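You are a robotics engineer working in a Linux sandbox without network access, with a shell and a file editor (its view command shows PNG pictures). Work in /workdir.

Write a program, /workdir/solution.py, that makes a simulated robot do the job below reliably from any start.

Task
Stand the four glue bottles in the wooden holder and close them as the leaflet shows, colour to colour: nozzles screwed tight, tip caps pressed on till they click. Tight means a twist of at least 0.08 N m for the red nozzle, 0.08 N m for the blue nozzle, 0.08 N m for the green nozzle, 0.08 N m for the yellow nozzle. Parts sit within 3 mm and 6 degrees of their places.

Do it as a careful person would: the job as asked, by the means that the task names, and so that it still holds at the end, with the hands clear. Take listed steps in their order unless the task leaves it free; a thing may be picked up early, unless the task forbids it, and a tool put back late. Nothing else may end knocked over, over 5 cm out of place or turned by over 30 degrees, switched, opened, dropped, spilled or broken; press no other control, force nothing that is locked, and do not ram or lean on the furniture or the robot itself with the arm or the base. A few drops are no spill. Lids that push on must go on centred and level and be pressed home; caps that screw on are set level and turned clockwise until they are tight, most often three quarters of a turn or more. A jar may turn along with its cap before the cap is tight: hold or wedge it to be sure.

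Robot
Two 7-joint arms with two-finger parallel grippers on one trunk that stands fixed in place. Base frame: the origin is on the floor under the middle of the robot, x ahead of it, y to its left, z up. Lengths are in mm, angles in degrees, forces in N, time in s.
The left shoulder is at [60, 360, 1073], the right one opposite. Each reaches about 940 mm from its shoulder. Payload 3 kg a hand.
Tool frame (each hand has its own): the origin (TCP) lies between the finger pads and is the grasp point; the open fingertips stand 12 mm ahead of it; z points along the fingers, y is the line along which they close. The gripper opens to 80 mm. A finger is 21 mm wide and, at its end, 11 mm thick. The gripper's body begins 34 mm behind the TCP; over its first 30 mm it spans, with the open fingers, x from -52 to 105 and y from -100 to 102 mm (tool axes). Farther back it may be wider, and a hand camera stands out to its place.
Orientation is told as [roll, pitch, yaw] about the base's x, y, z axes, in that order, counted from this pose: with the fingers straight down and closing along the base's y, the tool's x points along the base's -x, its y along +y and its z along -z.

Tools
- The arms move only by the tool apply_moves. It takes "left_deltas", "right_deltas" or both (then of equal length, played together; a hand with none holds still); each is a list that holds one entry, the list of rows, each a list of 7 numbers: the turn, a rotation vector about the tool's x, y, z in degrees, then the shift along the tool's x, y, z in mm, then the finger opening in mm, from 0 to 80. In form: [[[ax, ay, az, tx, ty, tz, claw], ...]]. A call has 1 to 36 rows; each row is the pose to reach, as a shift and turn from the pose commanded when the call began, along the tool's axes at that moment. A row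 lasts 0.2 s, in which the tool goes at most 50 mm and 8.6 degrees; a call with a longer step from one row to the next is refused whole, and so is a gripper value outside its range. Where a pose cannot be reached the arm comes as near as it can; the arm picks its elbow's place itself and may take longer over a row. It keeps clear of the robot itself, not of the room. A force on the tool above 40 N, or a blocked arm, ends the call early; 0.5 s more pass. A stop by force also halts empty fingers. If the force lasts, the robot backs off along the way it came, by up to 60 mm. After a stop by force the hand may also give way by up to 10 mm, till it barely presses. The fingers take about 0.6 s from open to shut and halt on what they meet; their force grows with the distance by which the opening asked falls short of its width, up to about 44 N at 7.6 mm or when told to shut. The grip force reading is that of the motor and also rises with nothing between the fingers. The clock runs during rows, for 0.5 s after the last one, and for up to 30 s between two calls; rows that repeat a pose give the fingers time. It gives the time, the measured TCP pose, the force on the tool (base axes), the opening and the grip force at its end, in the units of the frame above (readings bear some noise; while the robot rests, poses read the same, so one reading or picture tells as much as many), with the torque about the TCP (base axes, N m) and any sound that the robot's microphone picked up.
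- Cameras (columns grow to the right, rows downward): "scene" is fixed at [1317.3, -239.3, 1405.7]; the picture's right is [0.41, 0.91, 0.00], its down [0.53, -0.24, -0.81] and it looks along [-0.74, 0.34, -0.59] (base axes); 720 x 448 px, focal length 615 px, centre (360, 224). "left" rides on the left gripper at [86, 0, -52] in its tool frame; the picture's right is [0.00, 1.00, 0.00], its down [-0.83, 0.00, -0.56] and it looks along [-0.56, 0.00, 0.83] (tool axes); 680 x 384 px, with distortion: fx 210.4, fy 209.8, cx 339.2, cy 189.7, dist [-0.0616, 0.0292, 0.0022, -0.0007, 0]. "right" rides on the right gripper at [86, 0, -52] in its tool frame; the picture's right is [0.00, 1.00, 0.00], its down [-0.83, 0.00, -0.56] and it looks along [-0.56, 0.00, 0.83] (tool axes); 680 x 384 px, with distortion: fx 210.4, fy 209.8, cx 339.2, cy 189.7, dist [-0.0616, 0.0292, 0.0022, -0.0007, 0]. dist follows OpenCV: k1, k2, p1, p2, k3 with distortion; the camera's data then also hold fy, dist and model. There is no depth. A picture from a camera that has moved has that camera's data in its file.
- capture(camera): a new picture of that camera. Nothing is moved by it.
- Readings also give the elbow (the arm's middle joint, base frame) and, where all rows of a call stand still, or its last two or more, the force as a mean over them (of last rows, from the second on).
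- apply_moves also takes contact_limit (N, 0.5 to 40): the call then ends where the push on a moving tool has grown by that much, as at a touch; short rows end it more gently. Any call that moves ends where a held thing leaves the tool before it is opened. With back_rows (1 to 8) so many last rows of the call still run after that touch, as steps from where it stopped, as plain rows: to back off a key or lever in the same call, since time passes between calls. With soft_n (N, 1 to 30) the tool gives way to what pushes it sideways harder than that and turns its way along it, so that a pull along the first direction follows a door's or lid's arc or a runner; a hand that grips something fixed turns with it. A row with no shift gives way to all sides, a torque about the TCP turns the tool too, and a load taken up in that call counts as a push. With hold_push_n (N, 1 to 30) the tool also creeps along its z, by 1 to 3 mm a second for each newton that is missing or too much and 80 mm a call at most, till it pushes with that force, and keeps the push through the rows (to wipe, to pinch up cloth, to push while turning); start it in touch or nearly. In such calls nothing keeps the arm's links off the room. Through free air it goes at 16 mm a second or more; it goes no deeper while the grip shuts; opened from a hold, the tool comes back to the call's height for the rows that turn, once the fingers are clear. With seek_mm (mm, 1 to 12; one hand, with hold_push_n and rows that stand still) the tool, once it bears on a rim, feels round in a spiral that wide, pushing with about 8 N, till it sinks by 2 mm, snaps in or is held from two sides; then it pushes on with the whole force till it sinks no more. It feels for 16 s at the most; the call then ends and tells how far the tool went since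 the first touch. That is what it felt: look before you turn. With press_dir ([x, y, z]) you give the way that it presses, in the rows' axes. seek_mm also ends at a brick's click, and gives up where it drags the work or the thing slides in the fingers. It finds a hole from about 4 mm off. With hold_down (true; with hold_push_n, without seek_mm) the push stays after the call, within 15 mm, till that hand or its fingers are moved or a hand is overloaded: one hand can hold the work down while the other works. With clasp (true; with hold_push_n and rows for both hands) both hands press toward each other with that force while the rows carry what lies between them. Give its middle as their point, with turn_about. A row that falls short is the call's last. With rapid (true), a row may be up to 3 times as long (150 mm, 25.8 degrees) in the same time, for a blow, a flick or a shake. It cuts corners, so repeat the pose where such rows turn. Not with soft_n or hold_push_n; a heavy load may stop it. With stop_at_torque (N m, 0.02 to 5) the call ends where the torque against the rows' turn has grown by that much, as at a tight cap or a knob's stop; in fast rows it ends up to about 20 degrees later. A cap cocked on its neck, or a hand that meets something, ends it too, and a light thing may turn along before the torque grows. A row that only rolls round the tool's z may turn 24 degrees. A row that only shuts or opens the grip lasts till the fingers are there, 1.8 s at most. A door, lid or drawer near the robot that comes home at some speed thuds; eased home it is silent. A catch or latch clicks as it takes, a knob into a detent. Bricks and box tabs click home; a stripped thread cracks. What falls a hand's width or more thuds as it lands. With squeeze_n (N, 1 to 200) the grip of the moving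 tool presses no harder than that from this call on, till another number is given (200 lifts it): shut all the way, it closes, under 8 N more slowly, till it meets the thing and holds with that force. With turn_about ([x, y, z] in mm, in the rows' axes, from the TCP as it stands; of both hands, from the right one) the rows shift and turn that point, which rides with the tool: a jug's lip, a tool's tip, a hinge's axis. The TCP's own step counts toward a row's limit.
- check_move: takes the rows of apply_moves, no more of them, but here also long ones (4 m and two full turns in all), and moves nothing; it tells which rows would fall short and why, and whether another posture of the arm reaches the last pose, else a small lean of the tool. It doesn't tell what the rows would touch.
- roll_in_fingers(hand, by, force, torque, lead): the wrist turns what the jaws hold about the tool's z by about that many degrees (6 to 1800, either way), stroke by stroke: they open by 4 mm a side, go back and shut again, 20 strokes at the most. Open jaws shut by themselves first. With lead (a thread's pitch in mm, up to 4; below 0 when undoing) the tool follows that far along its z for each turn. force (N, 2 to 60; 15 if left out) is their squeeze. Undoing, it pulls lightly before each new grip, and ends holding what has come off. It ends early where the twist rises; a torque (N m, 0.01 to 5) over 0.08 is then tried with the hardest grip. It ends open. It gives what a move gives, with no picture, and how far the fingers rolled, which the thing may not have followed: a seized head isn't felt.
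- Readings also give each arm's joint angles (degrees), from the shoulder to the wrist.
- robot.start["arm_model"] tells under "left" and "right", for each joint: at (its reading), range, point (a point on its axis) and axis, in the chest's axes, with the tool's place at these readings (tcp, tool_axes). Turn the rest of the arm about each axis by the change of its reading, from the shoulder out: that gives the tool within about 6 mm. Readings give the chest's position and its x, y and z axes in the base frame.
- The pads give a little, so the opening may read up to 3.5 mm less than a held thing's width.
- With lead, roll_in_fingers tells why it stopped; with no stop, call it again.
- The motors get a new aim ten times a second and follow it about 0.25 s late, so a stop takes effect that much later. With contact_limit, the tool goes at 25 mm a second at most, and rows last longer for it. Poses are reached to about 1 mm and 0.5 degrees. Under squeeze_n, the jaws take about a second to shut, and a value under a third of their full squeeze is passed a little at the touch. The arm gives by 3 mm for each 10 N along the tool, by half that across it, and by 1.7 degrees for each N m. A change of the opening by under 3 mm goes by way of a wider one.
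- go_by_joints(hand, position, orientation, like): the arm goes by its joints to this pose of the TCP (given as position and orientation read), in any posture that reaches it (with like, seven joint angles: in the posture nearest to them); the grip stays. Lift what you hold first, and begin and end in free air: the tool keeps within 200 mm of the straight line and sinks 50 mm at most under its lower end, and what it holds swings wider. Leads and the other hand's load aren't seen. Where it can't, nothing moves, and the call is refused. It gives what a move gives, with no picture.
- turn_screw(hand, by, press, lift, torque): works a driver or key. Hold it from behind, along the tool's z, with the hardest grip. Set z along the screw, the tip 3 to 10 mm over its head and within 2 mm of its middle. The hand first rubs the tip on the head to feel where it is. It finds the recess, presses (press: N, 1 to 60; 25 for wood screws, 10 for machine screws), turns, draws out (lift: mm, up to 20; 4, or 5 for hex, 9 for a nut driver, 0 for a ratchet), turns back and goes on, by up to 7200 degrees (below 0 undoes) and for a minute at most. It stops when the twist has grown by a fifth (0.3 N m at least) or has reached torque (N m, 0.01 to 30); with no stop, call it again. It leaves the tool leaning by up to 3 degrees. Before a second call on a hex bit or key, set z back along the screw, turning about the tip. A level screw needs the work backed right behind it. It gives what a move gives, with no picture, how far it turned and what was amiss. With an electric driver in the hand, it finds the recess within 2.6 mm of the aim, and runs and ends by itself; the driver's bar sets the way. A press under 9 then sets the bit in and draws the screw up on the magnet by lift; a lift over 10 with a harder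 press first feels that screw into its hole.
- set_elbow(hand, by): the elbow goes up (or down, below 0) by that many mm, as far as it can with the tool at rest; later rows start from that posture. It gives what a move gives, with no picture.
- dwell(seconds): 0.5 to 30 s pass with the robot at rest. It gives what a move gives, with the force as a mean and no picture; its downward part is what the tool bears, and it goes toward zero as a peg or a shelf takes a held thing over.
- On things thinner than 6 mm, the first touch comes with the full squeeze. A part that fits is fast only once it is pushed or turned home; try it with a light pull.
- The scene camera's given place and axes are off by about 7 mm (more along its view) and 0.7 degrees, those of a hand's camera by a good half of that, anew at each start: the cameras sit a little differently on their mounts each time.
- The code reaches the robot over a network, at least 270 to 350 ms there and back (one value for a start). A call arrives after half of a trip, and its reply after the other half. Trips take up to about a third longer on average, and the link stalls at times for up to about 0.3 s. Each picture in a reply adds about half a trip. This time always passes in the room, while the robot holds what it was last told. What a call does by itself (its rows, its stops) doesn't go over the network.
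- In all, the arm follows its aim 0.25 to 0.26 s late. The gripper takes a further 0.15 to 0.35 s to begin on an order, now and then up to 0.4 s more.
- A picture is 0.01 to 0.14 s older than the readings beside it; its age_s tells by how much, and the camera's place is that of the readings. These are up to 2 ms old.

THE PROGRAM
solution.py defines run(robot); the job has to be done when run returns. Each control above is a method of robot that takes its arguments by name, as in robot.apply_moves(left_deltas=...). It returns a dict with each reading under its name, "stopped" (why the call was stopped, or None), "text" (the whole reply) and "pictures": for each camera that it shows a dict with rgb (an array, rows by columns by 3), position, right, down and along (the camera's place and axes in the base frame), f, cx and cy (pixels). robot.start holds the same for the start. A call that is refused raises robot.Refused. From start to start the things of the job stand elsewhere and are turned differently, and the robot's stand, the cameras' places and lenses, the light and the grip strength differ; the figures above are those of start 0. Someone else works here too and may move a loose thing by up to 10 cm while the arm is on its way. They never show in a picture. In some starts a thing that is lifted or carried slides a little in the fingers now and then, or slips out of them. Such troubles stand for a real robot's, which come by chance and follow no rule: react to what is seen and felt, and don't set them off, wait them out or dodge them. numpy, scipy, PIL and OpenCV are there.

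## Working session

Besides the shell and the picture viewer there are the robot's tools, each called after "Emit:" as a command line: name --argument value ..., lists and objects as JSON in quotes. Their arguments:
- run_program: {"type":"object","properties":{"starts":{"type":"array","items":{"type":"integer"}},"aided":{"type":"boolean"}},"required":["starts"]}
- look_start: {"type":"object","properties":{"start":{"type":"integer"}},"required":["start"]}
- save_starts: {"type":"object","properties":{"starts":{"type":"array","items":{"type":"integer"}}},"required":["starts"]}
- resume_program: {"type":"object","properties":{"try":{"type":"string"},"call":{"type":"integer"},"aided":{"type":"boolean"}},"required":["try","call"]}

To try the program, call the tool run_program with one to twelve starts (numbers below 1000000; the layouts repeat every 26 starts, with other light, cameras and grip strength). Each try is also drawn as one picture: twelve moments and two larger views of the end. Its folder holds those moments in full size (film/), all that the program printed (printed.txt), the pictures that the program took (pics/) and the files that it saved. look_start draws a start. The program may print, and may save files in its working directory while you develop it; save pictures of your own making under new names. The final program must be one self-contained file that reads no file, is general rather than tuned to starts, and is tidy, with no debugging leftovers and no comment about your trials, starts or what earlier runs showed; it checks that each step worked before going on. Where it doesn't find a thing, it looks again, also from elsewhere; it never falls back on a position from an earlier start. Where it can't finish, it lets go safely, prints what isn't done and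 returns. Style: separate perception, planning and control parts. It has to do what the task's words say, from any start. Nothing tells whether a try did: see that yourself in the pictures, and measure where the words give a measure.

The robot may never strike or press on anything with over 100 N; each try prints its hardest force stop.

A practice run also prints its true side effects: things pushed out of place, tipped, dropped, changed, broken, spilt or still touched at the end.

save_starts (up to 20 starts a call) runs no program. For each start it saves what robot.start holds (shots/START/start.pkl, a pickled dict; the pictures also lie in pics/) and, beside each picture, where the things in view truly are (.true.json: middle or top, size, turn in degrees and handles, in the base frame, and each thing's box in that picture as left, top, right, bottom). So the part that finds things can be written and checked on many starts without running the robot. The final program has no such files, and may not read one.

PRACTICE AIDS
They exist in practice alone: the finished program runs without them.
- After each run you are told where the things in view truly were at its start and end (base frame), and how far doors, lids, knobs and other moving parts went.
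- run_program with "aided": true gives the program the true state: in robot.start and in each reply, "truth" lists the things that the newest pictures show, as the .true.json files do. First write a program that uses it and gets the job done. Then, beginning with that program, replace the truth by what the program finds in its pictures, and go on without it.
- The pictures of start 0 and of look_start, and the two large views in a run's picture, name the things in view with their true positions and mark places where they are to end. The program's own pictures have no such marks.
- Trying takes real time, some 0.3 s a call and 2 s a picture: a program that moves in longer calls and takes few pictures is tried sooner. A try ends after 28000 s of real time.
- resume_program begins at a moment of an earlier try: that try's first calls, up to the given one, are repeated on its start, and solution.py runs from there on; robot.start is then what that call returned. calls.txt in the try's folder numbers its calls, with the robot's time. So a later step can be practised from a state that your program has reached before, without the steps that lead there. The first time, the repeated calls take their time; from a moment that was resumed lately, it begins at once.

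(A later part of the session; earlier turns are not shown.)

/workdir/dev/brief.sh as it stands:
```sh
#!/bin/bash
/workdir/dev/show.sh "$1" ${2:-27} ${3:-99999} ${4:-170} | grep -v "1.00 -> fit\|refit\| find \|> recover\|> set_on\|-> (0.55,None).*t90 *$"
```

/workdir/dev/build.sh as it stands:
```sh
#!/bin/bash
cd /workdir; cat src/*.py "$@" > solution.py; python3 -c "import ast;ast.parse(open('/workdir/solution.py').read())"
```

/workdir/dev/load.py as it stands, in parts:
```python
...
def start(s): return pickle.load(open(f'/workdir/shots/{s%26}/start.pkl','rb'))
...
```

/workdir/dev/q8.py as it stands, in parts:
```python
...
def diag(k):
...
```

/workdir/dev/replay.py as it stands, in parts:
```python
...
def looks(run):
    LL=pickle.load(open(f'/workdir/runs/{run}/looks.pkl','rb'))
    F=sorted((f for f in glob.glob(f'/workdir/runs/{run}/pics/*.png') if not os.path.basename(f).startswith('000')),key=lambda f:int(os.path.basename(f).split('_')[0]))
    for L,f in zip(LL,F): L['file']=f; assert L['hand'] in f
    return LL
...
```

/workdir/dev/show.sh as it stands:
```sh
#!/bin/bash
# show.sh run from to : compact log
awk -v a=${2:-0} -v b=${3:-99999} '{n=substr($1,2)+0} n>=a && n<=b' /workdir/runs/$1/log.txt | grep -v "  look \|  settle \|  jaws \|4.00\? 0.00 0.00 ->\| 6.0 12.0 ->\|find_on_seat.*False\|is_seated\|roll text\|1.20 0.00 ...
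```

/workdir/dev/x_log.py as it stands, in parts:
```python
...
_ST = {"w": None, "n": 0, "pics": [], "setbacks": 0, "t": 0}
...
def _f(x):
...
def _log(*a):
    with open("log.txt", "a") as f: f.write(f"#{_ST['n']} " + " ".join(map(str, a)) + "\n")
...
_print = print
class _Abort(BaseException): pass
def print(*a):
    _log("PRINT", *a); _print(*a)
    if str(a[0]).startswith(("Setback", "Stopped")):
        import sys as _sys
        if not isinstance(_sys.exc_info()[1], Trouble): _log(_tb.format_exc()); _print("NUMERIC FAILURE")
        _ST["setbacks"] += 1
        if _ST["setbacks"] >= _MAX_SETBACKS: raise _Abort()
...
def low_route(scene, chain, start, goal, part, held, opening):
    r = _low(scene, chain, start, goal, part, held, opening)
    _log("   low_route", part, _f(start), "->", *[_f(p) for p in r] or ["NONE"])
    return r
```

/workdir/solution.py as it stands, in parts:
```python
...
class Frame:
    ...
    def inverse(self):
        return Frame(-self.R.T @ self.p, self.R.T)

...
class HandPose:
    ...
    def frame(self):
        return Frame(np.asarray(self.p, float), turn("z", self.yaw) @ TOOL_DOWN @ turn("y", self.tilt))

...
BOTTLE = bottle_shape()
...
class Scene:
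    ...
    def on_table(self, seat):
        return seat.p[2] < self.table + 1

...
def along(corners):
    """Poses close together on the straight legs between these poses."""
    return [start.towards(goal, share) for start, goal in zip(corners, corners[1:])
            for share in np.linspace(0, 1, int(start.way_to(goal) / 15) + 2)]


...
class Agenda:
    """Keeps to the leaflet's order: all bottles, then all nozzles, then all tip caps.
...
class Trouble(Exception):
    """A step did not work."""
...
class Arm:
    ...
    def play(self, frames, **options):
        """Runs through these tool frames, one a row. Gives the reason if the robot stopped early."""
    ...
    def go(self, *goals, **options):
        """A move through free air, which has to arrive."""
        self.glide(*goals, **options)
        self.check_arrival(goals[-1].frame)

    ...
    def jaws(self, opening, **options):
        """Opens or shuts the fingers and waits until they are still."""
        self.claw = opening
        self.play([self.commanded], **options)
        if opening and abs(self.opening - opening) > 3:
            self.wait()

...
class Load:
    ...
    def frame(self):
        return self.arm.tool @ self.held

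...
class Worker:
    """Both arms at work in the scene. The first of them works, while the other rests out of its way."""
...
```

```bash
cd /workdir; cat > dev/x_drop2.py <<'E'

# ---- dev only: let go of bottles on the low route, while moving; stop after the bottles
_MAX_SETBACKS = 14
_bring = Worker.bring
_dropped = []
def _bring2(self, goal):
    load = self.load; arm = load.arm
    if "rng" not in _ST: _ST["rng"] = np.random.default_rng(int(arm.robot.start["pictures"]["left"]["rgb"].sum() % 100000))
    rng = _ST["rng"]
    if load.part.shape is BOTTLE and load.part not in _dropped and not self.scene.on_table(self.move.seats[0]):
        _dropped.append(load.part)
        poses = low_route(self.scene, arm.chain, arm.pose, goal, load.part, load.held, round(load.grasp.width))
        if poses and rng.random() < 0.65 and _ST.setdefault("drops", 0) < 2:
            _ST["drops"] += 1
            path = along(poses[:-1]); k = int(rng.uniform(0.0, 1.0) * (len(path) - 4))
            arm.go(poses[0]); arm.go(*path[:k + 1], step=20.0)
            arm.claw = load.grasp.width + 8
            arm.play([p.frame for p in path[k + 1:k + 6]])
            _log("DROP", load.part, k, len(path), _f(load.frame), self.scene.holder.frame.inverse(load.frame.p))
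            arm.jaws(0.0, squeeze_n=30)
            raise Trouble("let go on purpose")
    _bring(self, goal)
Worker.bring = _bring2
_next = Agenda.next_step
def _next2(self):
    r = _next(self)
    if r and r[0] == "assemble" and r[1].stage >= 1:
        _log("BELIEF", *[f"{p}:{_f(p.frame)}" for p in self.scene.parts.values()]); _print("stage done"); raise _Abort()
    return r
Agenda.next_step = _next2
E
dev/build.sh dev/x_log.py dev/x_drop2.py
```

```text
(no output)
```

Emit:
run_program --starts '[0,2,5,7,10,16,20,23]' --aided true

```text
start 0: the program ran to its end; ended at 1096 s after 417 calls; force stops 1, the hardest at 48 N; side effects: refill yellow nozzle on the floor; picture: runs/043_start0/film.png
truly, at the start (base frame, mm): red-labelled glue bottle middle [848.0, -36.0, 793.0], turned -161.0 degrees; blue-labelled glue bottle middle [694.0, 163.0, 793.0], turned -19.0 degrees; green-labelled glue bottle middle [818.0, 171.0, 793.0], turned -178.0 degrees; yellow-labelled glue bottle middle [544.0, 186.0, 793.0], turned -48.0 degrees; red nozzle middle [790.0, 268.0, 757.0], turned 127.0 degrees; red tip cap middle [607.0, -49.0, 752.0], turned 136.0 degrees; blue nozzle middle [507.0, -16.0, 757.0], turned 128.0 degrees; blue tip cap middle [877.0, 101.0, 752.0], turned 20.0 degrees; green nozzle middle [653.0, -45.0, 757.0], turned 170.0 degrees; green tip cap middle [473.0, 55.0, 752.0], turned -75.0 degrees; yellow nozzle middle [676.0, -94.0, 757.0], turned -76.0 degrees; yellow tip cap middle [535.0, -73.0, 752.0], turned -58.0 degrees; glue bottle leaflet middle [752.0, 416.0, 873.0], turned -2.0 degrees
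truly, at the end (base frame, mm): red-labelled glue bottle middle [569.0, 60.0, 801.0], turned -90.0 degrees; blue-labelled glue bottle middle [633.0, 61.0, 801.0], turned -90.0 degrees; green-labelled glue bottle middle [698.0, 61.0, 801.0], turned 90.0 degrees; yellow-labelled glue bottle middle [761.0, 60.0, 801.0], turned -90.0 degrees; red nozzle middle [790.0, 268.0, 757.0], turned 127.0 degrees; red tip cap middle [605.0, -48.0, 752.0], turned 136.0 degrees; blue nozzle middle [507.0, -16.0, 757.0], turned 128.0 degrees; blue tip cap middle [773.0, 191.0, 752.0], turned -80.0 degrees; green nozzle middle [627.0, -54.0, 757.0], turned 153.0 degrees; green tip cap middle [473.0, 55.0, 752.0], turned -75.0 degrees; yellow tip cap middle [535.0, -73.0, 752.0], turned -58.0 degrees
Setback: let go on purpose.
Setback: the right hand did not arrive (stopped in row 6 (right hand): the force on the tool passed its limit at 48 N (the readings are from after the stop); the commanded pose is now the measured one).
Setback: let go on purpose.
stage done
aborted

start 2: the program ran to its end; ended at 435 s after 191 calls; force stops 0; side effects: none; picture: runs/043_start2/film.png
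truly, at the start (base frame, mm): red-labelled glue bottle middle [738.0, 18.0, 793.0], turned -38.0 degrees; blue-labelled glue bottle middle [630.0, 45.0, 793.0], turned -47.0 degrees; green-labelled glue bottle middle [636.0, -275.0, 793.0], turned -176.0 degrees; yellow-labelled glue bottle middle [571.0, 112.0, 793.0], turned -164.0 degrees; red nozzle middle [784.0, -120.0, 757.0], turned -179.0 degrees; red tip cap middle [692.0, -6.0, 752.0], turned 9.0 degrees; blue nozzle middle [491.0, -131.0, 757.0], turned -124.0 degrees; blue tip cap middle [503.0, -220.0, 752.0], turned -162.0 degrees; green nozzle middle [401.0, -115.0, 757.0], turned -39.0 degrees; green tip cap middle [493.0, 84.0, 752.0], turned 21.0 degrees; yellow nozzle middle [424.0, -162.0, 757.0], turned -26.0 degrees; yellow tip cap middle [574.0, -240.0, 752.0], turned -107.0 degrees; white pouch bundle middle [693.0, -346.0, 748.0], turned -42.0 degrees; glue bottle leaflet middle [841.0, 164.0, 873.0], turned -50.0 degrees; yellow pouch bundle middle [788.0, -251.0, 748.0], turned -49.0 degrees; pink pouch bundle middle [884.0, -155.0, 748.0], turned -43.0 degrees
truly, at the end (base frame, mm): red-labelled glue bottle middle [515.0, -6.0, 801.0], turned -135.0 degrees; blue-labelled glue bottle middle [561.0, -51.0, 801.0], turned 45.0 degrees; green-labelled glue bottle middle [606.0, -96.0, 801.0], turned 45.0 degrees; yellow-labelled glue bottle middle [651.0, -142.0, 801.0], turned -135.0 degrees; red nozzle middle [784.0, -120.0, 757.0], turned -179.0 degrees; red tip cap middle [692.0, -6.0, 752.0], turned 9.0 degrees; blue nozzle middle [491.0, -131.0, 757.0], turned -124.0 degrees; blue tip cap middle [503.0, -220.0, 752.0], turned -162.0 degrees; green nozzle middle [401.0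, -115.0, 757.0], turned -39.0 degrees; green tip cap middle [493.0, 84.0, 752.0], turned 21.0 degrees; yellow nozzle middle [424.0, -162.0, 757.0], turned -26.0 degrees; yellow tip cap middle [574.0, -240.0, 752.0], turned -107.0 degrees
Setback: let go on purpose.
Setback: let go on purpose.
stage done
aborted

start 5: the program ran to its end; ended at 526 s after 237 calls; force stops 0; side effects: none; picture: runs/043_start5/film.png
truly, at the start (base frame, mm): red-labelled glue bottle middle [772.0, 41.0, 793.0], turned 129.0 degrees; blue-labelled glue bottle middle [562.0, 15.0, 793.0], turned -60.0 degrees; green-labelled glue bottle middle [682.0, 306.0, 793.0], turned -20.0 degrees; yellow-labelled glue bottle middle [601.0, 305.0, 793.0], turned 36.0 degrees; red nozzle middle [530.0, 240.0, 757.0], turned -47.0 degrees; red tip cap middle [766.0, 325.0, 752.0], turned 14.0 degrees; blue nozzle middle [796.0, 253.0, 757.0], turned -51.0 degrees; blue tip cap middle [687.0, 50.0, 752.0], turned -155.0 degrees; green nozzle middle [542.0, 83.0, 757.0], turned 89.0 degrees; green tip cap middle [443.0, 236.0, 752.0], turned -151.0 degrees; yellow nozzle middle [660.0, -28.0, 757.0], turned -164.0 degrees; yellow tip cap middle [715.0, -28.0, 752.0], turned -112.0 degrees; glue bottle leaflet middle [656.0, 500.0, 873.0], turned 2.0 degrees
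truly, at the end (base frame, mm): red-labelled glue bottle middle [519.0, 159.0, 801.0], turned 90.0 degrees; blue-labelled glue bottle middle [583.0, 159.0, 801.0], turned -90.0 degrees; green-labelled glue bottle middle [646.0, 160.0, 801.0], turned 90.0 degrees; yellow-labelled glue bottle middle [710.0, 160.0, 801.0], turned 90.0 degrees; red nozzle middle [530.0, 240.0, 757.0], turned -47.0 degrees; red tip cap middle [766.0, 325.0, 752.0], turned 14.0 degrees; blue nozzle middle [796.0, 253.0, 757.0], turned -51.0 degrees; blue tip cap middle [687.0, 50.0, 752.0], turned -155.0 degrees; green nozzle middle [542.0, 83.0, 757.0], turned 89.0 degrees; green tip cap middle [443.0, 236.0, 752.0], turned -151.0 degrees; yellow nozzle middle [660.0, -28.0, 757.0], turned -164.0 degrees; yellow tip cap middle [715.0, -28.0, 752.0], turned -112.0 degrees
Setback: let go on purpose.
Setback: no grasp on the blue bottle does for its seat.
Setback: let go on purpose.
stage done
aborted

start 7: the program ran to its end; ended at 507 s after 221 calls; force stops 0; side effects: none; picture: runs/043_start7/film.png
truly, at the start (base frame, mm): red-labelled glue bottle middle [462.0, -67.0, 793.0], turned -167.0 degrees; blue-labelled glue bottle middle [383.0, 265.0, 793.0], turned 1.0 degrees; green-labelled glue bottle middle [631.0, 193.0, 793.0], turned 12.0 degrees; yellow-labelled glue bottle middle [384.0, -44.0, 793.0], turned -120.0 degrees; red nozzle middle [570.0, -84.0, 757.0], turned 33.0 degrees; red tip cap middle [442.0, -2.0, 752.0], turned 87.0 degrees; blue nozzle middle [584.0, 250.0, 757.0], turned 47.0 degrees; blue tip cap middle [461.0, -115.0, 752.0], turned 116.0 degrees; green nozzle middle [289.0, -68.0, 757.0], turned -30.0 degrees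; green tip cap middle [272.0, -9.0, 752.0], turned 123.0 degrees; yellow nozzle middle [639.0, -92.0, 757.0], turned 63.0 degrees; yellow tip cap middle [666.0, 31.0, 752.0], turned -133.0 degrees; glue bottle leaflet middle [488.0, 413.0, 873.0], turned 1.0 degrees; white pouch bundle middle [735.0, -55.0, 748.0], turned 3.0 degrees; pink pouch bundle middle [735.0, 215.0, 748.0], turned 2.0 degrees; yellow pouch bundle middle [735.0, 80.0, 748.0], turned -4.0 degrees
truly, at the end (base frame, mm): red-labelled glue bottle middle [369.0, 60.0, 801.0], turned -90.0 degrees; blue-labelled glue bottle middle [433.0, 60.0, 801.0], turned -90.0 degrees; green-labelled glue bottle middle [497.0, 59.0, 801.0], turned -90.0 degrees; yellow-labelled glue bottle middle [561.0, 61.0, 801.0], turned -90.0 degrees; red nozzle middle [570.0, -84.0, 757.0], turned 33.0 degrees; red tip cap middle [394.0, -139.0, 752.0], turned -119.0 degrees; blue nozzle middle [584.0, 250.0, 757.0], turned 47.0 degrees; blue tip cap middle [481.0, -138.0, 748.0], turned 86.0 degrees; green nozzle middle [289.0, -68.0, 757.0], turned -30.0 degrees; green tip cap middle [272.0, -9.0, 752.0], turned 123.0 degrees; yellow nozzle middle [639.0, -92.0, 757.0], turned 63.0 degrees; yellow tip cap middle [666.0, 31.0, 752.0], turned -133.0 degrees
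Setback: let go on purpose.
Setback: the blue bottle cannot be set down as it is held.
Setback: the right hand did not arrive (stopped in row 2 (right hand): the held thing left the tool; the commanded pose is now the measured one).
stage done
aborted

start 10: the program ran to its end; ended at 413 s after 189 calls; force stops 0; side effects: none; picture: runs/043_start10/film.png
truly, at the start (base frame, mm): red-labelled glue bottle middle [720.0, -48.0, 793.0], turned -36.0 degrees; blue-labelled glue bottle middle [573.0, 133.0, 793.0], turned 116.0 degrees; green-labelled glue bottle middle [808.0, -94.0, 793.0], turned -113.0 degrees; yellow-labelled glue bottle middle [685.0, 78.0, 793.0], turned -48.0 degrees; red nozzle middle [361.0, -117.0, 757.0], turned 176.0 degrees; red tip cap middle [561.0, -214.0, 752.0], turned 24.0 degrees; blue nozzle middle [633.0, -267.0, 757.0], turned 64.0 degrees; blue tip cap middle [630.0, 30.0, 752.0], turned 132.0 degrees; green nozzle middle [489.0, 103.0, 757.0], turned 67.0 degrees; green tip cap middle [363.0, -47.0, 752.0], turned 70.0 degrees; yellow nozzle middle [483.0, -192.0, 757.0], turned -28.0 degrees; yellow tip cap middle [490.0, -135.0, 752.0], turned 15.0 degrees; glue bottle leaflet middle [863.0, 150.0, 873.0], turned -48.0 degrees; white pouch bundle middle [693.0, -346.0, 748.0], turned -42.0 degrees; yellow pouch bundle middle [788.0, -251.0, 748.0], turned -49.0 degrees
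truly, at the end (base frame, mm): red-labelled glue bottle middle [516.0, -6.0, 801.0], turned 45.0 degrees; blue-labelled glue bottle middle [561.0, -51.0, 801.0], turned 46.0 degrees; green-labelled glue bottle middle [606.0, -97.0, 801.0], turned -135.0 degrees; yellow-labelled glue bottle middle [652.0, -142.0, 801.0], turned 45.0 degrees; red nozzle middle [361.0, -117.0, 757.0], turned 176.0 degrees; red tip cap middle [561.0, -214.0, 752.0], turned 24.0 degrees; blue nozzle middle [633.0, -267.0, 757.0], turned 64.0 degrees; blue tip cap middle [630.0, 30.0, 752.0], turned 132.0 degrees; green nozzle middle [489.0, 103.0, 757.0], turned 67.0 degrees; green tip cap middle [363.0, -47.0, 752.0], turned 70.0 degrees; yellow nozzle middle [483.0, -192.0, 757.0], turned -28.0 degrees; yellow tip cap middle [490.0, -135.0, 752.0], turned 15.0 degrees
Setback: let go on purpose.
Setback: let go on purpose.
Setback: the right hand did not arrive (stopped in row 5 (right hand): the held thing left the tool; the commanded pose is now the measured one).
stage done
aborted

start 16: the program ran to its end; ended at 972 s after 397 calls; force stops 0; side effects: none; picture: runs/043_start16/film.png
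truly, at the start (base frame, mm): red-labelled glue bottle middle [718.0, -57.0, 793.0], turned -95.0 degrees; blue-labelled glue bottle middle [733.0, 130.0, 793.0], turned 148.0 degrees; green-labelled glue bottle middle [635.0, 251.0, 793.0], turned -178.0 degrees; yellow-labelled glue bottle middle [854.0, 132.0, 793.0], turned 44.0 degrees; red nozzle middle [510.0, 134.0, 757.0], turned -128.0 degrees; red tip cap middle [647.0, -41.0, 752.0], turned -82.0 degrees; blue nozzle middle [577.0, 145.0, 757.0], turned 166.0 degrees; blue tip cap middle [562.0, -13.0, 752.0], turned 14.0 degrees; green nozzle middle [630.0, -103.0, 757.0], turned -155.0 degrees; green tip cap middle [506.0, -63.0, 752.0], turned -10.0 degrees; yellow nozzle middle [833.0, -28.0, 757.0], turned -85.0 degrees; yellow tip cap middle [702.0, -1.0, 752.0], turned -15.0 degrees; glue bottle leaflet middle [713.0, 401.0, 873.0], turned -2.0 degrees
truly, at the end (base frame, mm): red-labelled glue bottle middle [570.0, 60.0, 801.0], turned -90.0 degrees; blue-labelled glue bottle middle [633.0, 60.0, 801.0], turned -90.0 degrees; green-labelled glue bottle middle [696.0, 61.0, 801.0], turned -90.0 degrees; yellow-labelled glue bottle middle [762.0, 60.0, 801.0], turned -90.0 degrees; red nozzle middle [510.0, 134.0, 757.0], turned -128.0 degrees; red tip cap middle [647.0, -41.0, 752.0], turned -82.0 degrees; blue nozzle middle [577.0, 145.0, 757.0], turned 166.0 degrees; blue tip cap middle [562.0, -13.0, 752.0], turned 14.0 degrees; green nozzle middle [630.0, -103.0, 757.0], turned -155.0 degrees; green tip cap middle [506.0, -63.0, 752.0], turned -10.0 degrees; yellow nozzle middle [833.0, -28.0, 757.0], turned -85.0 degrees; yellow tip cap middle [702.0, -1.0, 752.0], turned -15.0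 degrees
Setback: let go on purpose.
Setback: let go on purpose.
Setback: the green bottle is not where it was seen.
stage done
aborted

start 20: the program ran to its end; ended at 381 s after 164 calls; force stops 0; side effects: none; picture: runs/043_start20/film.png
truly, at the start (base frame, mm): red-labelled glue bottle middle [547.0, -90.0, 793.0], turned 43.0 degrees; blue-labelled glue bottle middle [379.0, -56.0, 793.0], turned 157.0 degrees; green-labelled glue bottle middle [592.0, 162.0, 793.0], turned -178.0 degrees; yellow-labelled glue bottle middle [337.0, 186.0, 793.0], turned 26.0 degrees; red nozzle middle [267.0, 122.0, 757.0], turned -82.0 degrees; red tip cap middle [662.0, -46.0, 752.0], turned 107.0 degrees; blue nozzle middle [496.0, 210.0, 757.0], turned -94.0 degrees; blue tip cap middle [644.0, -107.0, 752.0], turned 135.0 degrees; green nozzle middle [309.0, -66.0, 757.0], turned 175.0 degrees; green tip cap middle [659.0, 214.0, 752.0], turned 143.0 degrees; yellow nozzle middle [612.0, -24.0, 757.0], turned -129.0 degrees; yellow tip cap middle [487.0, -19.0, 752.0], turned -122.0 degrees; glue bottle leaflet middle [465.0, 404.0, 873.0], turned 0.0 degrees; pink pouch bundle middle [735.0, 215.0, 748.0], turned 2.0 degrees
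truly, at the end (base frame, mm): red-labelled glue bottle middle [368.0, 61.0, 801.0], turned -90.0 degrees; blue-labelled glue bottle middle [433.0, 60.0, 801.0], turned -90.0 degrees; green-labelled glue bottle middle [497.0, 60.0, 801.0], turned -90.0 degrees; yellow-labelled glue bottle middle [561.0, 60.0, 801.0], turned 90.0 degrees; red nozzle middle [267.0, 122.0, 757.0], turned -82.0 degrees; red tip cap middle [662.0, -46.0, 752.0], turned 107.0 degrees; blue nozzle middle [496.0, 210.0, 757.0], turned -94.0 degrees; blue tip cap middle [644.0, -107.0, 752.0], turned 135.0 degrees; green nozzle middle [309.0, -66.0, 757.0], turned 175.0 degrees; green tip cap middle [659.0, 214.0, 752.0], turned 143.0 degrees; yellow nozzle middle [612.0, -24.0, 757.0], turned -129.0 degrees; yellow tip cap middle [487.0, -19.0, 752.0], turned -122.0 degrees
Setback: let go on purpose.
Setback: let go on purpose.
stage done
aborted

start 23: the program ran to its end; ended at 1247 s after 521 calls; force stops 0; side effects: refill yellow on the floor; picture: runs/043_start23/film.png
truly, at the start (base frame, mm): red-labelled glue bottle middle [599.0, 249.0, 793.0], turned -99.0 degrees; blue-labelled glue bottle middle [392.0, 186.0, 793.0], turned -103.0 degrees; green-labelled glue bottle middle [645.0, 131.0, 793.0], turned 27.0 degrees; yellow-labelled glue bottle middle [283.0, 142.0, 793.0], turned 40.0 degrees; red nozzle middle [370.0, 16.0, 757.0], turned -62.0 degrees; red tip cap middle [475.0, 25.0, 752.0], turned -22.0 degrees; blue nozzle middle [661.0, -31.0, 757.0], turned -121.0 degrees; blue tip cap middle [354.0, 245.0, 752.0], turned -141.0 degrees; green nozzle middle [499.0, 194.0, 757.0], turned -112.0 degrees; green tip cap middle [554.0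, 212.0, 752.0], turned -165.0 degrees; yellow nozzle middle [579.0, 12.0, 757.0], turned 87.0 degrees; yellow tip cap middle [323.0, 1.0, 752.0], turned -22.0 degrees; glue bottle leaflet middle [462.0, 457.0, 873.0], turned -3.0 degrees; white pouch bundle middle [735.0, -5.0, 748.0], turned 3.0 degrees; pink pouch bundle middle [735.0, 265.0, 748.0], turned 2.0 degrees; yellow pouch bundle middle [735.0, 130.0, 748.0], turned -4.0 degrees
truly, at the end (base frame, mm): red-labelled glue bottle middle [369.0, 110.0, 801.0], turned -89.0 degrees; blue-labelled glue bottle middle [434.0, 110.0, 801.0], turned -90.0 degrees; green-labelled glue bottle middle [497.0, 110.0, 801.0], turned 90.0 degrees; red nozzle middle [370.0, 16.0, 757.0], turned -62.0 degrees; red tip cap middle [475.0, 25.0, 752.0], turned -22.0 degrees; blue nozzle middle [661.0, -31.0, 757.0], turned -121.0 degrees; blue tip cap middle [354.0, 245.0, 752.0], turned -141.0 degrees; green nozzle middle [499.0, 194.0, 757.0], turned -112.0 degrees; green tip cap middle [554.0, 212.0, 752.0], turned -165.0 degrees; yellow nozzle middle [579.0, 12.0, 757.0], turned 87.0 degrees; yellow tip cap middle [323.0, 1.0, 752.0], turned -22.0 degrees
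Setback: let go on purpose.
Setback: the green bottle is not where it was seen.
Setback: let go on purpose.
Setback: the yellow bottle is nowhere to be seen.
Setback: the yellow bottle is nowhere to be seen.
Setback: the yellow bottle is nowhere to be seen.
stage done
aborted
```

```bash
cd /workdir; for s in 0 2 5 7 10 16 20 23; do echo "== $s"; grep 'DROP\|best_pose.*bottle.* 280.0' runs/043_start$s/log.txt | sed 's/  */ /g' | cut -c1-170 | awk '/DROP/{print; n=0; next} n<1{print; n++}'; done
```

```text
== 0
#80 DROP red bottle 9 24 F[666.7 -17.9 803.7]y32l0.2 [ 1.8 -77.7 63.9]
#98 best_pose red bottle [666. -17.4 856.9] 280.0 -> (1.00,F[708.1 -92.4 755.8]y-154l90.3) TRUE 685 -45 740 y-154 t90 [5.9s]
#320 DROP blue bottle 8 18 F[634.9 78.1 804.6]y118l0.1 [-30. 18.3 64.8]
#344 best_pose blue bottle [698.3 -65.4 728.4] 280.0 -> (0.95,F[787. -98.4 755.8]y135l90.7) TRUE 825 -62 740 y135 t90 [3.9s]
== 2
#78 DROP green bottle 2 14 F[ 619.8 -179.5 803.9]y26l0.2 [100.4 -48.5 63.9]
#96 best_pose green bottle [ 619.9 -179.4 857.6] 280.0 -> (0.65,F[ 630.1 -235.4 740. ]y13l0.0) TRUE 630 -235 740 y-167 t0 [5.9s]
#135 DROP yellow bottle 5 21 F[631.9 -22.3 803.6]y38l0.1 [-2.2 71.2 63.7]
#153 best_pose yellow bottle [631.8 -22.1 857.3] 280.0 -> (0.83,F[602.9 43.5 740. ]y27l0.0) TRUE 603 43 740 y-152 t0 [3.4s]
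== 5
#42 DROP red bottle 14 20 F[518.8 160.4 803.6]y90l0.2 [-96.1 0.6 63.9]
#60 best_pose red bottle [518.7 160.1 857.3] 280.0 -> (0.89,F[569.4 129.6 777.6]y104l0.2) TRUE 569 129 778 y103 t0 [2.3s]
#195 DROP blue bottle 6 20 F[596.2 74.2 803.3]y90l0.1 [-18.6 -85.5 63.6]
#213 best_pose blue bottle [596.1 74.3 857.1] 280.0 -> (0.78,F[638.1 61.7 739.7]y90l0.0) TRUE 638 62 740 y-90 t0 [2.3s]
== 7
#41 DROP red bottle 10 22 F[410.2 40.5 805.4]y-46l0.2 [-54.7 -19.4 64.8]
#59 best_pose red bottle [410.2 40.5 858.1] 280.0 -> (0.80,F[441.3 27.2 778.6]y-12l0.2) TRUE 441 27 778 y168 t0 [4.0s]
== 10
#41 DROP red bottle 0 15 F[647. -32.4 804.5]y109l0.4 [15.6 74.6 64.8]
#59 best_pose red bottle [646.6 -32.7 857.9] 280.0 -> (0.98,F[699.6 -38.2 739.7]y136l0.0) TRUE 700 -38 740 y-44 t0 [4.9s]
#70 DROP blue bottle 3 14 F[566. 18.7 804.1]y72l0.2 [-77.8 53.5 64.4]
#88 best_pose blue bottle [566. 19. 857.9] 280.0 -> (0.84,F[568.9 82. 739.7]y97l0.0) TRUE 569 82 740 y97 t0 [2.2s]
== 16
#62 DROP blue bottle 1 10 F[666.9 82.6 802.9]y109l0.5 [ 2. 23. 63.9]
#80 best_pose blue bottle [666.4 82.4 856.8] 280.0 -> (0.85,F[737.9 181.7 755.8]y-167l91.1) TRUE 726 234 740 y-167 t90 [4.3s]
#142 DROP green bottle 8 15 F[693.2 73.5 802.5]y-83l0.1 [28.3 13.9 63.5]
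#160 best_pose green bottle [693.2 73.7 856.7] 280.0 -> (0.65,F[682.3 136.5 767.9]y129l90.2) TRUE 734 149 740 y14 t90 [5.1s]
== 20
#41 DROP red bottle 11 17 F[369.2 59.3 803.4]y90l0.4 [-95.7 -0.8 63.8]
#60 best_pose red bottle [369. 59.7 857.2] 280.0 -> (0.86,F[459.3 -57.3 755.1]y-29l90.0) TRUE 434 -104 740 y-29 t90 [4.5s]
#90 DROP blue bottle 11 18 F[429.7 53. 803.5]y-97l0.1 [-35.2 -7. 63.9]
#109 best_pose blue bottle [429.7 53.1 857.1] 280.0 -> (0.89,F[414.2 22.8 778. ]y49l0.2) TRUE 414 23 778 y-131 t0 [4.4s]
== 23
#84 DROP green bottle 4 12 F[524.4 113. 804.2]y79l0.1 [59.6 3.3 64.4]
#103 best_pose green bottle [524.5 113. 857.8] 280.0 -> (1.03,F[570.6 136. 793.6]y-88l90.2) TRUE 518 134 778 y92 t90 [5.3s]
#200 DROP yellow bottle 1 20 F[369.7 131.3 879.4]y56l0.2 [-95.2 21.6 139.6]
#218 best_pose yellow bottle [369.7 131.5 933.2] 280.0 -> (0.55,None) TRUE 394 213 0 y-64 t90 [1.7s]
```

```bash
cd /workdir; dev/brief.sh 043_start0 27 190 190 | head -70
```

```text
#31 best_pose red bottle [664.9 59.8 739.8] 480.0 False -> (0.84,F[847.6 -35.7 739.8]y18l0.0) TRUE 848 -36 740 y-161 t0 [1.6s]
#31 best_pose blue bottle [664.9 59.8 739.8] 480.0 False -> (0.93,F[694.3 163.3 739.8]y161l0.0) TRUE 694 163 740 y-19 t0 [1.6s]
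#31 best_pose green bottle [664.9 59.8 739.8] 480.0 False -> (0.80,F[818.1 171.8 739.8]y3l0.0) TRUE 818 171 740 y-178 t0 [1.1s]
#31 best_pose yellow bottle [664.9 59.8 739.8] 480.0 False -> (0.83,F[544.3 186.5 739.8]y132l0.0) TRUE 544 186 740 y-48 t0 [1.3s]
#31 best_pose red nozzle [664.9 59.8 739.8] 480.0 False -> (1.04,F[790.5 268.5 739.8]y-1l0.0) TRUE 790 268 740 y127 t0 
#31 best_pose blue nozzle [664.9 59.8 739.8] 480.0 False -> (0.89,F[507. -16. 739.8]y5l0.0) TRUE 507 -16 740 y128 t0 
#31 best_pose green nozzle [664.9 59.8 739.8] 480.0 False -> (0.96,F[653.4 -45. 739.8]y2l0.0) TRUE 653 -45 740 y170 t0 
#31 best_pose yellow nozzle [664.9 59.8 739.8] 480.0 False -> (1.06,F[676.5 -95.1 739.8]y-2l0.0) TRUE 676 -94 740 y-76 t0 [1.0s]
#31 best_pose red tip cap [664.9 59.8 739.8] 480.0 False -> (0.99,F[606.6 -48.9 739.8]y11l0.0) TRUE 607 -49 740 y136 t0 [1.4s]
#31 best_pose blue tip cap [664.9 59.8 739.8] 480.0 False -> (1.03,F[877.5 101.3 739.8]y-7l0.0) TRUE 877 101 740 y20 t0 [1.2s]
#31 best_pose green tip cap [664.9 59.8 739.8] 480.0 False -> (1.07,F[473. 54.9 739.8]y-8l0.0) TRUE 473 55 740 y-75 t0 [1.8s]
#31 best_pose yellow tip cap [664.9 59.8 739.8] 480.0 False -> (1.09,F[534.9 -73.3 739.8]y28l0.0) TRUE 535 -73 740 y-58 t0 [1.8s]
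#31 > assemble green bottle t=55.8
#35 > grip left green bottle GH[817.8 171.7 825.8]y3t0.0w30 t=96.8
#37 lower 825.8 3.0 5.0 -> False | [817.6 172.1 826.5] F[-0.2 0.6 -0.7] op44.8 gf0.1 
#39 took green bottle M 0.7 left GH[818.1 171.8 825.8]y3t0.0w30 seat F[696.9 59.8 747.8]y90l0.0
#39 low_route green bottle H[817.8 171.7 845.8]y3t0.0 -> H[817.8 171.7 890.5]y3t0.0 H[697. 59.9 890.5]y-90t-0.0 H[697. 59.9 880.5]y-90t-0.0
#39 low_route green bottle H[817.8 171.7 845.8]y3t0.0 -> H[817.8 171.7 890.5]y3t0.0 H[697. 59.9 890.5]y-90t-0.0 H[697. 59.9 880.5]y-90t-0.0
#43 in_hand green bottle F[-0.2 -0.2 86.7]y180l179.9 -> F[-0.6 -0.4 86.3]y180l179.6 world F[695.7 58.8 794. ]y-90l0.7 TRUE 696 59 794 y90 t1 
#43 measure_seat green bottle -> F[697. 59.8 747.8]y90l0.0 
#48 lower 827.1 1.5 5.0 -> True | [697.5 60. 833.8] F[-0.3 0.4 -0.7] op29.1 gf26.0 row 27 
#51 > move_aside blue tip cap t=132.7
#55 > grip left blue tip cap GH[877.8 101. 756.8]y-20t-22.5w16 t=155.9
#57 lower 756.8 3.0 5.0 -> False | [877.5 100.8 756.5] F[ 0.6 -0.4 0.8] op32.3 gf0.0 
#59 took blue tip cap M 5.9 left GH[877.5 101.3 756.8]y-20t-22.5w16 seat F[743. -65.1 739.8]y0l0.0
#59 > put_down t=164.6
#59 low_route blue tip cap H[877.8 101. 776.8]y-20t-22.5 -> H[877.8 101. 830.5]y-20t-22.5 H[877.8 181. 830.5]y-20t-22.5 H[773.2 190.1 830.5]y-120t-22.6 H[773.2 190.1 772.5]y-120t-22.6
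#64 in_hand blue tip cap F[ 6.2 -0. 15.5]y166l157.4 -> F[ 6.2 0.1 15.6]y166l157.4 world F[772.3 189.9 755. ]y-107l0.2 TRUE 773 191 755 y-80 t0 
#66 lower 748.6 1.5 5.0 -> True | [772.6 190.3 757. ] F[-0.3 -0.7 0.9] op16.2 gf43.7 row 7 
#68 > assemble red bottle t=184.2
#73 > grip right red bottle GH[847.7 -35.4 825.8]y19t-22.5w30 t=196.4
#75 lower 825.8 3.0 5.0 -> False | [847.4 -35.9 826. ] F[0.8 0.6 0. ] op44.9 gf0.1 
#77 took red bottle M 2.2 right GH[847.6 -35.7 825.8]y18t-22.5w30 seat F[568.9 59.8 747.8]y90l0.0
#77 low_route red bottle H[847.7 -35.4 845.8]y19t-22.5 -> H[847.7 -35.4 890.1]y19t-22.5 H[687.7 -35.4 890.1]y19t-22.5 H[568.8 59.3 890.1]y90t-22.3 H[568.8 59.3 880. ]y90t-22.3
#80 DROP red bottle 9 24 F[666.7 -17.9 803.7]y32l0.2 [ 1.8 -77.7 63.9]
#81 !! apply_moves t 217.9 thud, thud None
#81 PRINT Setback: let go on purpose.
#84 > seek red bottle t=223.0
#98 best_pose red bottle [666. -17.4 856.9] 280.0 -> (1.00,F[708.1 -92.4 755.8]y-154l90.3) TRUE 685 -45 740 y-154 t90 [5.9s]
#98 dragging -> drag right H[684.3 -44.2 782.7]y72t0.0 [ -9.9 -11.3 0. ] [15.5s]
#98 > drag red bottle t=248.2
#98 dragging -> drag right H[684.3 -44.2 782.7]y72t0.0 [ -9.9 -11.3 0. ] [12.5s]
#104 lower 762.7 2.0 5.0 -> True | [684.9 -44.3 781.8] F[ 0.4 -0.4 0.2] op0.1 gf0.1 row 26 
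#107 > seek red bottle t=304.5
#121 best_pose red bottle [679.4 -49.9 782.7] 280.0 -> (1.00,F[ 699.7 -103.4 755.6]y-154l90.5) TRUE 676 -56 740 y-154 t90 [4.6s]
#121 > assemble red bottle t=330.5
#125 > grip right red bottle GH[676.8 -56.7 756. ]y-64t-12.5w57 t=356.2
#128 lower 756.0 3.0 5.0 -> False | [677. -57.6 755.6] F[ 0. -2.7 2. ] op71.4 gf0.0 
#130 took red bottle M 8.7 right GH[676.8 -56.7 756. ]y-64t-12.5w57 seat F[743. -65.1 739.8]y90l0.0
#130 > put_down t=367.7
#130 low_route red bottle H[676.8 -56.7 776. ]y-64t-12.5 -> NONE
#134 !! apply_moves t 376.7 thud row 6 (right hand): the force on the tool passed its limit at 48 N (the readings are from after the stop); 
#134 PRINT Setback: the right hand did not arrive (row 6 (right hand): the force on the tool passed its limit at 48 N (the readings are from after the stop); ).
#136 > put_down t=381.2
#136 > lower_to_table t=381.2
#136 low_route red bottle H[803.5 -57.4 853.8]y-91t79.6 -> NONE
#142 lower 751.8 2.0 5.0 -> False | [743.4 -64.9 754. ] F[-0.7 -0.2 2.2] op24.1 gf25.2 
#144 > seek red bottle t=414.0
#158 best_pose red bottle [741.6 -63.1 753.5] 280.0 -> (0.98,F[ 815.1 -139.2 755.4]y-134l90.2) TRUE 777 -102 740 y-134 t90 [3.1s]
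#158 best_pose green nozzle [653.4 -45. 739.8] 160.0 True -> (0.93,F[626.6 -53.6 739.8]y5l0.0) TRUE 627 -54 740 y153 t0 
#158 best_pose yellow nozzle [676.5 -95.1 739.8] 160.0 True -> (0.55,None) TRUE 585 -589 -14 y49 t124 [2.1s]
#158 > seek yellow nozzle t=440.5
#172 best_pose yellow nozzle [676.5 -95.1 739.8] 280.0 -> (0.55,None) TRUE 585 -589 -14 y49 t124 [2.6s]
#186 best_pose yellow nozzle [664.9 59.8 739.8] 280.0 -> (0.62,F[913.7 120.1 742.1]y-62l48.1) TRUE 585 -589 -14 y49 t124 [2.4s]
```

```bash
cd /workdir; awk '{n=substr($1,2)+0} n>=121 && n<=144' runs/043_start0/log.txt | grep -v "best_pose\| find \|6.0 12.0\|is_seated" | sed 's/  */ /g' | cut -c1-230 | tail -32; sed -n 128,146p runs/043_start0/calls.txt | tr '\n' ';'; ls runs/043_start0/film runs/043_start0/pics | tr '\n' ' '
```

```text
#121 look right [634.5 10.1 930.7] q [33. 32. -1. 94. 7. 55. 81.]
#121 refit green bottle F[696.9 60.1 747.8]y90l0.0 1.20 -> fit F[697.7 60.9 747.8]y90l0.0 a0.83 n399 TRUE 698 61 748 y90 t0 
#121 refit red bottle F[568.9 59.8 747.8]y90l0.0 1.20 0.00 -> fit F[567.2 59.9 747.8]y88l0.0 a0.11 n302 TRUE 676 -56 740 y-154 t90 
#121 find_on_seat red bottle -> False TRUE 676 -56 740 y-154 t90 
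#121 refit red bottle F[667.3 -60.4 739.8]y23l0.0 4.0 0.00 0.00 -> fit F[665.1 -60.3 739.8]y34l0.0 a0.18 n562 TRUE 676 -56 740 y-154 t90 
#121 refit red bottle F[679.3 -59.7 739.8]y132l0.0 4.0 0.00 0.00 -> fit F[677.5 -59.7 739.8]y132l0.0 a0.19 n540 TRUE 676 -56 740 y-154 t90 
#121 refit red bottle F[677. -56. 739.8]y104l0.0 4.0 0.00 0.00 -> fit F[674.5 -55.7 739.8]y104l0.0 a0.19 n536 TRUE 676 -56 740 y-154 t90 
#121 refit red bottle F[670.3 -61. 739.8]y60l0.0 4.0 0.00 0.00 -> fit F[669.7 -60.4 739.8]y54l0.0 a0.12 n624 TRUE 676 -56 740 y-154 t90 
#121 refit red bottle F[687.2 -42.7 739.8]y9l0.0 4.0 0.00 0.00 -> fit F[685.8 -42.5 739.8]y16l0.0 a0.15 n547 TRUE 676 -56 740 y-154 t90 
#121 refit blue nozzle F[507. -16. 739.8]y5l0.0 1.00 -> fit F[507.1 -15.8 739.8]y5l0.0 a0.74 n116 TRUE 507 -16 740 y128 t0 
#121 refit red tip cap F[606.6 -48.9 739.8]y11l0.0 1.00 -> fit F[605.6 -48.5 739.8]y11l0.0 a0.84 n55 TRUE 605 -48 740 y136 t0 
#121 refit green tip cap F[473. 54.9 739.8]y-8l0.0 1.00 -> fit F[472.9 55.2 739.8]y-8l0.0 a0.98 n62 TRUE 473 55 740 y-75 t0 
#121 refit yellow tip cap F[534.9 -73.3 739.8]y28l0.0 1.00 -> fit F[535.3 -72.9 739.8]y28l0.0 a0.78 n58 TRUE 535 -73 740 y-58 t0 
#121 > assemble red bottle t=330.5
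#125 look right [678.3 -57.5 801.2] q [ 30. 46. -2. 92. -16. 44. 104.]
#125 refit red bottle F[ 699.7 -103.4 755.6]y-154l90.5 4.0 -> fit F[ 699.8 -103.3 755.6]y-154l90.5 a0.77 n189 TRUE 676 -56 740 y-154 t90 
#125 > grip right red bottle GH[676.8 -56.7 756. ]y-64t-12.5w57 t=356.2
#127 settle H[676.8 -56.7 793. ]y-64t-12.5 1.20 -> None | [677. -57.1 792.6] F[ 0. -0.3 -0.5] op71.4 gf0.0 
#128 lower 756.0 3.0 5.0 -> False | [677. -57.6 755.6] F[ 0. -2.7 2. ] op71.4 gf0.0 
#129 jaws 0.00 -> None | [677.1 -56.7 756.4] F[ 0.4 -1.6 2.7] op56.7 gf28.0 
#130 took red bottle M 8.7 right GH[676.8 -56.7 756. ]y-64t-12.5w57 seat F[743. -65.1 739.8]y90l0.0
#130 > put_down t=367.7
#130 low_route red bottle H[676.8 -56.7 776. ]y-64t-12.5 -> NONE
#134 !! apply_moves t 376.7 thud stopped in row 6 (right hand): the force on the tool passed its limit at 48 N (the readings are from after the stop); the commanded pose is now the measured one
#134 PRINT Setback: the right hand did not arrive (stopped in row 6 (right hand): the force on the tool passed its limit at 48 N (the readings are from after the stop); the commanded pose is now the measured one).
#134 > recover t=376.7
#136 > put_down t=381.2
#136 > lower_to_table t=381.2
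#136 low_route red bottle H[803.5 -57.4 853.8]y-91t79.6 -> NONE
#142 lower 751.8 2.0 5.0 -> False | [743.4 -64.9 754. ] F[-0.7 -0.2 2.2] op24.1 gf25.2 
#143 jaws 72.0 -> None | [743.3 -64.4 753.9] F[0.4 0.7 3.9] op72.1 gf0.0 
#144 > seek red bottle t=414.0
128 363.5 s apply_moves;129 366.2 s apply_moves;130 367.7 s apply_moves;131 370.1 s apply_moves;132 372.4 s go_by_joints;133 374.6 s go_by_joints;134 376.7 s apply_moves;135 379.8 s apply_moves;136 381.2 s apply_moves;137 383.2 s apply_moves;138 385.6 s go_by_joints;139 387.8 s go_by_joints;140 395.9 s apply_moves;141 403.9 s apply_moves;142 410.4 s apply_moves;143 412.1 s apply_moves;144 414.0 s apply_moves;145 416.0 s apply_moves;146 418.9 s go_by_joints;runs/043_start0/film: 00_0s.png 01_25s.png 02_92s.png 03_118s.png 04_171s.png 05_213s.png 06_317s.png 07_419s.png 08_533s.png 09_660s.png 10_904s.png 11_1096s.png  runs/043_start0/pics: 000_left.json 000_left.png 000_right.json 000_right.png 000_scene.json 000_scene.png 008_left.json 008_left.png 010_left.json 010_left.png 013_left.json 013_left.png 015_left.json 015_left.png 018_left.json 018_left.png 020_left.json 020_left.png 027_right.json 027_right.png 029_right.json 029_right.png 032_right.json 032_right.png 034_right.json 034_right.png 037_right.json 037_right.png 039_right.json 039_right.png 045_left.json 045_left.png 055_left.json 055_left.png 065_left.json 065_left.png 070_left.json 070_left.png 081_left.json 081_left.png 092_right.json 092_right.png 110_right.json 110_right.png 114_right.json 114_right.png 118_right.json 118_right.png 121_right.json 121_right.png 126_right.json 126_right.png 136_right.json 136_right.png 141_right.json 141_right.png 144_right.json 144_right.png 147_right.json 147_right.png 152_right.json 152_right.png 178_right.json 178_right.png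 182_right.json 182_right.png 185_right.json 185_right.png 188_right.json 188_right.png 193_right.json 193_right.png 197_right.json 197_right.png 200_right.json 200_right.png 204_right.json 204_right.png 208_right.json 208_right.png 212_right.json 212_right.png 215_right.json 215_right.png 219_right.json 219_right.png 223_right.json 223_right.png 227_right.json 227_right.png 230_right.json 230_right.png 234_right.json 234_right.png 238_right.json 238_right.png 242_right.json 242_right.png 245_right.json 245_right.png 249_right.json 249_right.png 254_left.json 254_left.png 258_left.json 258_left.png 262_left.json 262_left.png 265_left.json 265_left.png 269_left.json 269_left.png 273_left.json 273_left.png 277_left.json 277_left.png 280_left.json 280_left.png 284_left.json 284_left.png 288_left.json 288_left.png 291_left.json 291_left.png 295_left.json 295_left.png 299_left.json 299_left.png 303_left.json 303_left.png 306_left.json 306_left.png 309_left.json 309_left.png 315_right.json 315_right.png 324_right.json 324_right.png 333_right.json 333_right.png 341_right.json 341_right.png 348_right.json 348_right.png 354_left.json 354_left.png 376_left.json 376_left.png 380_left.json 380_left.png 383_left.json 383_left.png 386_left.json 386_left.png 392_right.json 392_right.png 400_right.json 400_right.png 409_right.json 409_right.png 418_right.json 418_right.png 426_right.json 426_right.png 436_right.json 436_right.png 441_right.json 441_right.png 446_left.json 446_left.png 455_left.json 455_left.png 461_left.json 461_left.png 
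```

```bash
cd /workdir; python3 - <<'E'
import pickle
L=pickle.load(open('runs/043_start0/looks.pkl','rb'))
for l in L:
    if 70<l['n']<150:
        print(l['n'],[(t['name'][:12],[round(x) for x in t['centre']],t['tilt']) for t in l['truth'] if t['name'].startswith(('yellow nozzle','green nozzle','red-'))])
E
cat > solution.py <<'E'
import numpy as np
def show(robot, tag):
    r = robot.capture(camera="scene")
    print(tag, r["right_position"], r["right_orientation"], r["right_opening"], r["right_joint angles"], r["right_force"])
    print([(t["name"], t["centre"], t["foot_top_z"], t["tilt"]) for t in r["truth"] if t["name"].startswith("red-")])
def run(robot):
    show(robot, "top")
    from scipy.spatial.transform import Rotation
    r = robot.start
    R = Rotation.from_euler("xyz", r["right_orientation"], degrees=True).as_matrix() @ np.diag([-1., 1, -1])
    for k in range(4):
        drop = (r["right_position"][2] - 870.0) if k == 0 else 20.0
        n = int(np.ceil(drop / (40 if k == 0 else 4)))
        rows = [[0, 0, 0, *map(float, R.T @ (0, 0, -drop * (i + 1) / n)), 0.0] for i in range(n)]
        q = robot.apply_moves(right_deltas=[rows], **({} if k == 0 else dict(contact_limit=5.0)))
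        show(robot, q["stopped"])
        if q["stopped"]: break
E
```

```text
73 [('red-labelled', [848, -36, 793], 0), ('green nozzle', [653, -45, 757], 0), ('yellow nozzl', [676, -94, 757], 0)]
88 [('red-labelled', [685, -45, 755], 90), ('green nozzle', [637, -47, 757], 0), ('yellow nozzl', [585, -589, 11], 124)]
92 [('red-labelled', [685, -45, 755], 90), ('green nozzle', [637, -47, 757], 0), ('yellow nozzl', [585, -589, 11], 124)]
95 [('red-labelled', [685, -45, 755], 90), ('green nozzle', [637, -47, 757], 0), ('yellow nozzl', [585, -589, 11], 124)]
98 [('red-labelled', [685, -45, 755], 90), ('green nozzle', [637, -47, 757], 0), ('yellow nozzl', [585, -589, 11], 124)]
102 [('red-labelled', [685, -45, 755], 90), ('green nozzle', [637, -47, 757], 0), ('yellow nozzl', [585, -589, 11], 124)]
111 [('red-labelled', [676, -56, 755], 90), ('green nozzle', [627, -53, 757], 0), ('yellow nozzl', [585, -589, 11], 124)]
115 [('red-labelled', [676, -56, 755], 90), ('green nozzle', [627, -53, 757], 0), ('yellow nozzl', [585, -589, 11], 124)]
118 [('red-labelled', [676, -56, 755], 90), ('green nozzle', [627, -53, 757], 0), ('yellow nozzl', [585, -589, 11], 124)]
121 [('red-labelled', [676, -56, 755], 90), ('green nozzle', [627, -53, 757], 0), ('yellow nozzl', [585, -589, 11], 124)]
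125 [('red-labelled', [676, -56, 755], 90), ('green nozzle', [627, -53, 757], 0), ('yellow nozzl', [585, -589, 11], 124)]
148 [('red-labelled', [777, -102, 755], 90), ('green nozzle', [627, -54, 757], 0), ('yellow nozzl', [585, -589, 11], 124)]
```

Emit:
resume_program --try "043_start0" --call 133 --aided true

```text
start 0: the program crashed; ended at 367 s after 1 calls; force stops 2, the hardest at 44 N; side effects: none; picture: runs/044_start0/film.png
truly, at the start (base frame, mm): red-labelled glue bottle middle [848.0, -36.0, 793.0], turned -161.0 degrees; blue-labelled glue bottle middle [694.0, 163.0, 793.0], turned -19.0 degrees; green-labelled glue bottle middle [818.0, 171.0, 793.0], turned -178.0 degrees; yellow-labelled glue bottle middle [544.0, 186.0, 793.0], turned -48.0 degrees; red nozzle middle [790.0, 268.0, 757.0], turned 127.0 degrees; red tip cap middle [607.0, -49.0, 752.0], turned 136.0 degrees; blue nozzle middle [507.0, -16.0, 757.0], turned 128.0 degrees; blue tip cap middle [877.0, 101.0, 752.0], turned 20.0 degrees; green nozzle middle [653.0, -45.0, 757.0], turned 170.0 degrees; green tip cap middle [473.0, 55.0, 752.0], turned -75.0 degrees; yellow nozzle middle [676.0, -94.0, 757.0], turned -76.0 degrees; yellow tip cap middle [535.0, -73.0, 752.0], turned -58.0 degrees; glue bottle leaflet middle [752.0, 416.0, 873.0], turned -2.0 degrees
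truly, at the end (base frame, mm): red-labelled glue bottle middle [696.0, -43.0, 793.0], turned -164.0 degrees; blue-labelled glue bottle middle [694.0, 163.0, 793.0], turned -19.0 degrees; green-labelled glue bottle middle [697.0, 60.0, 801.0], turned 90.0 degrees; yellow-labelled glue bottle middle [544.0, 186.0, 793.0], turned -48.0 degrees; red nozzle middle [790.0, 268.0, 757.0], turned 127.0 degrees; red tip cap middle [607.0, -49.0, 752.0], turned 136.0 degrees; blue nozzle middle [507.0, -16.0, 757.0], turned 128.0 degrees; blue tip cap middle [773.0, 191.0, 752.0], turned -81.0 degrees; green nozzle middle [652.0, -45.0, 757.0], turned 170.0 degrees; green tip cap middle [473.0, 55.0, 752.0], turned -75.0 degrees; yellow nozzle middle [676.0, -94.0, 757.0], turned -76.0 degrees; yellow tip cap middle [535.0, -73.0, 752.0], turned -58.0 degrees; white pouch bundle middle [935.0, -55.0, 748.0], turned 3.0 degrees; yellow pouch bundle middle [935.0, 80.0, 748.0], turned -4.0 degrees; pink pouch bundle middle [935.0, 215.0, 748.0], turned 2.0 degrees
Traceback (most recent call last):
  File "solution.py", line 7, in run
    show(robot, "top")
    ~~~~^^^^^^^^^^^^^^
  File "solution.py", line 4, in show
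    print(tag, r["right_position"], r["right_orientation"], r["right_opening"], r["right_joint angles"], r["right_force"])
               ~^^^^^^^^^^^^^^^^^^
KeyError: 'right_position'
```

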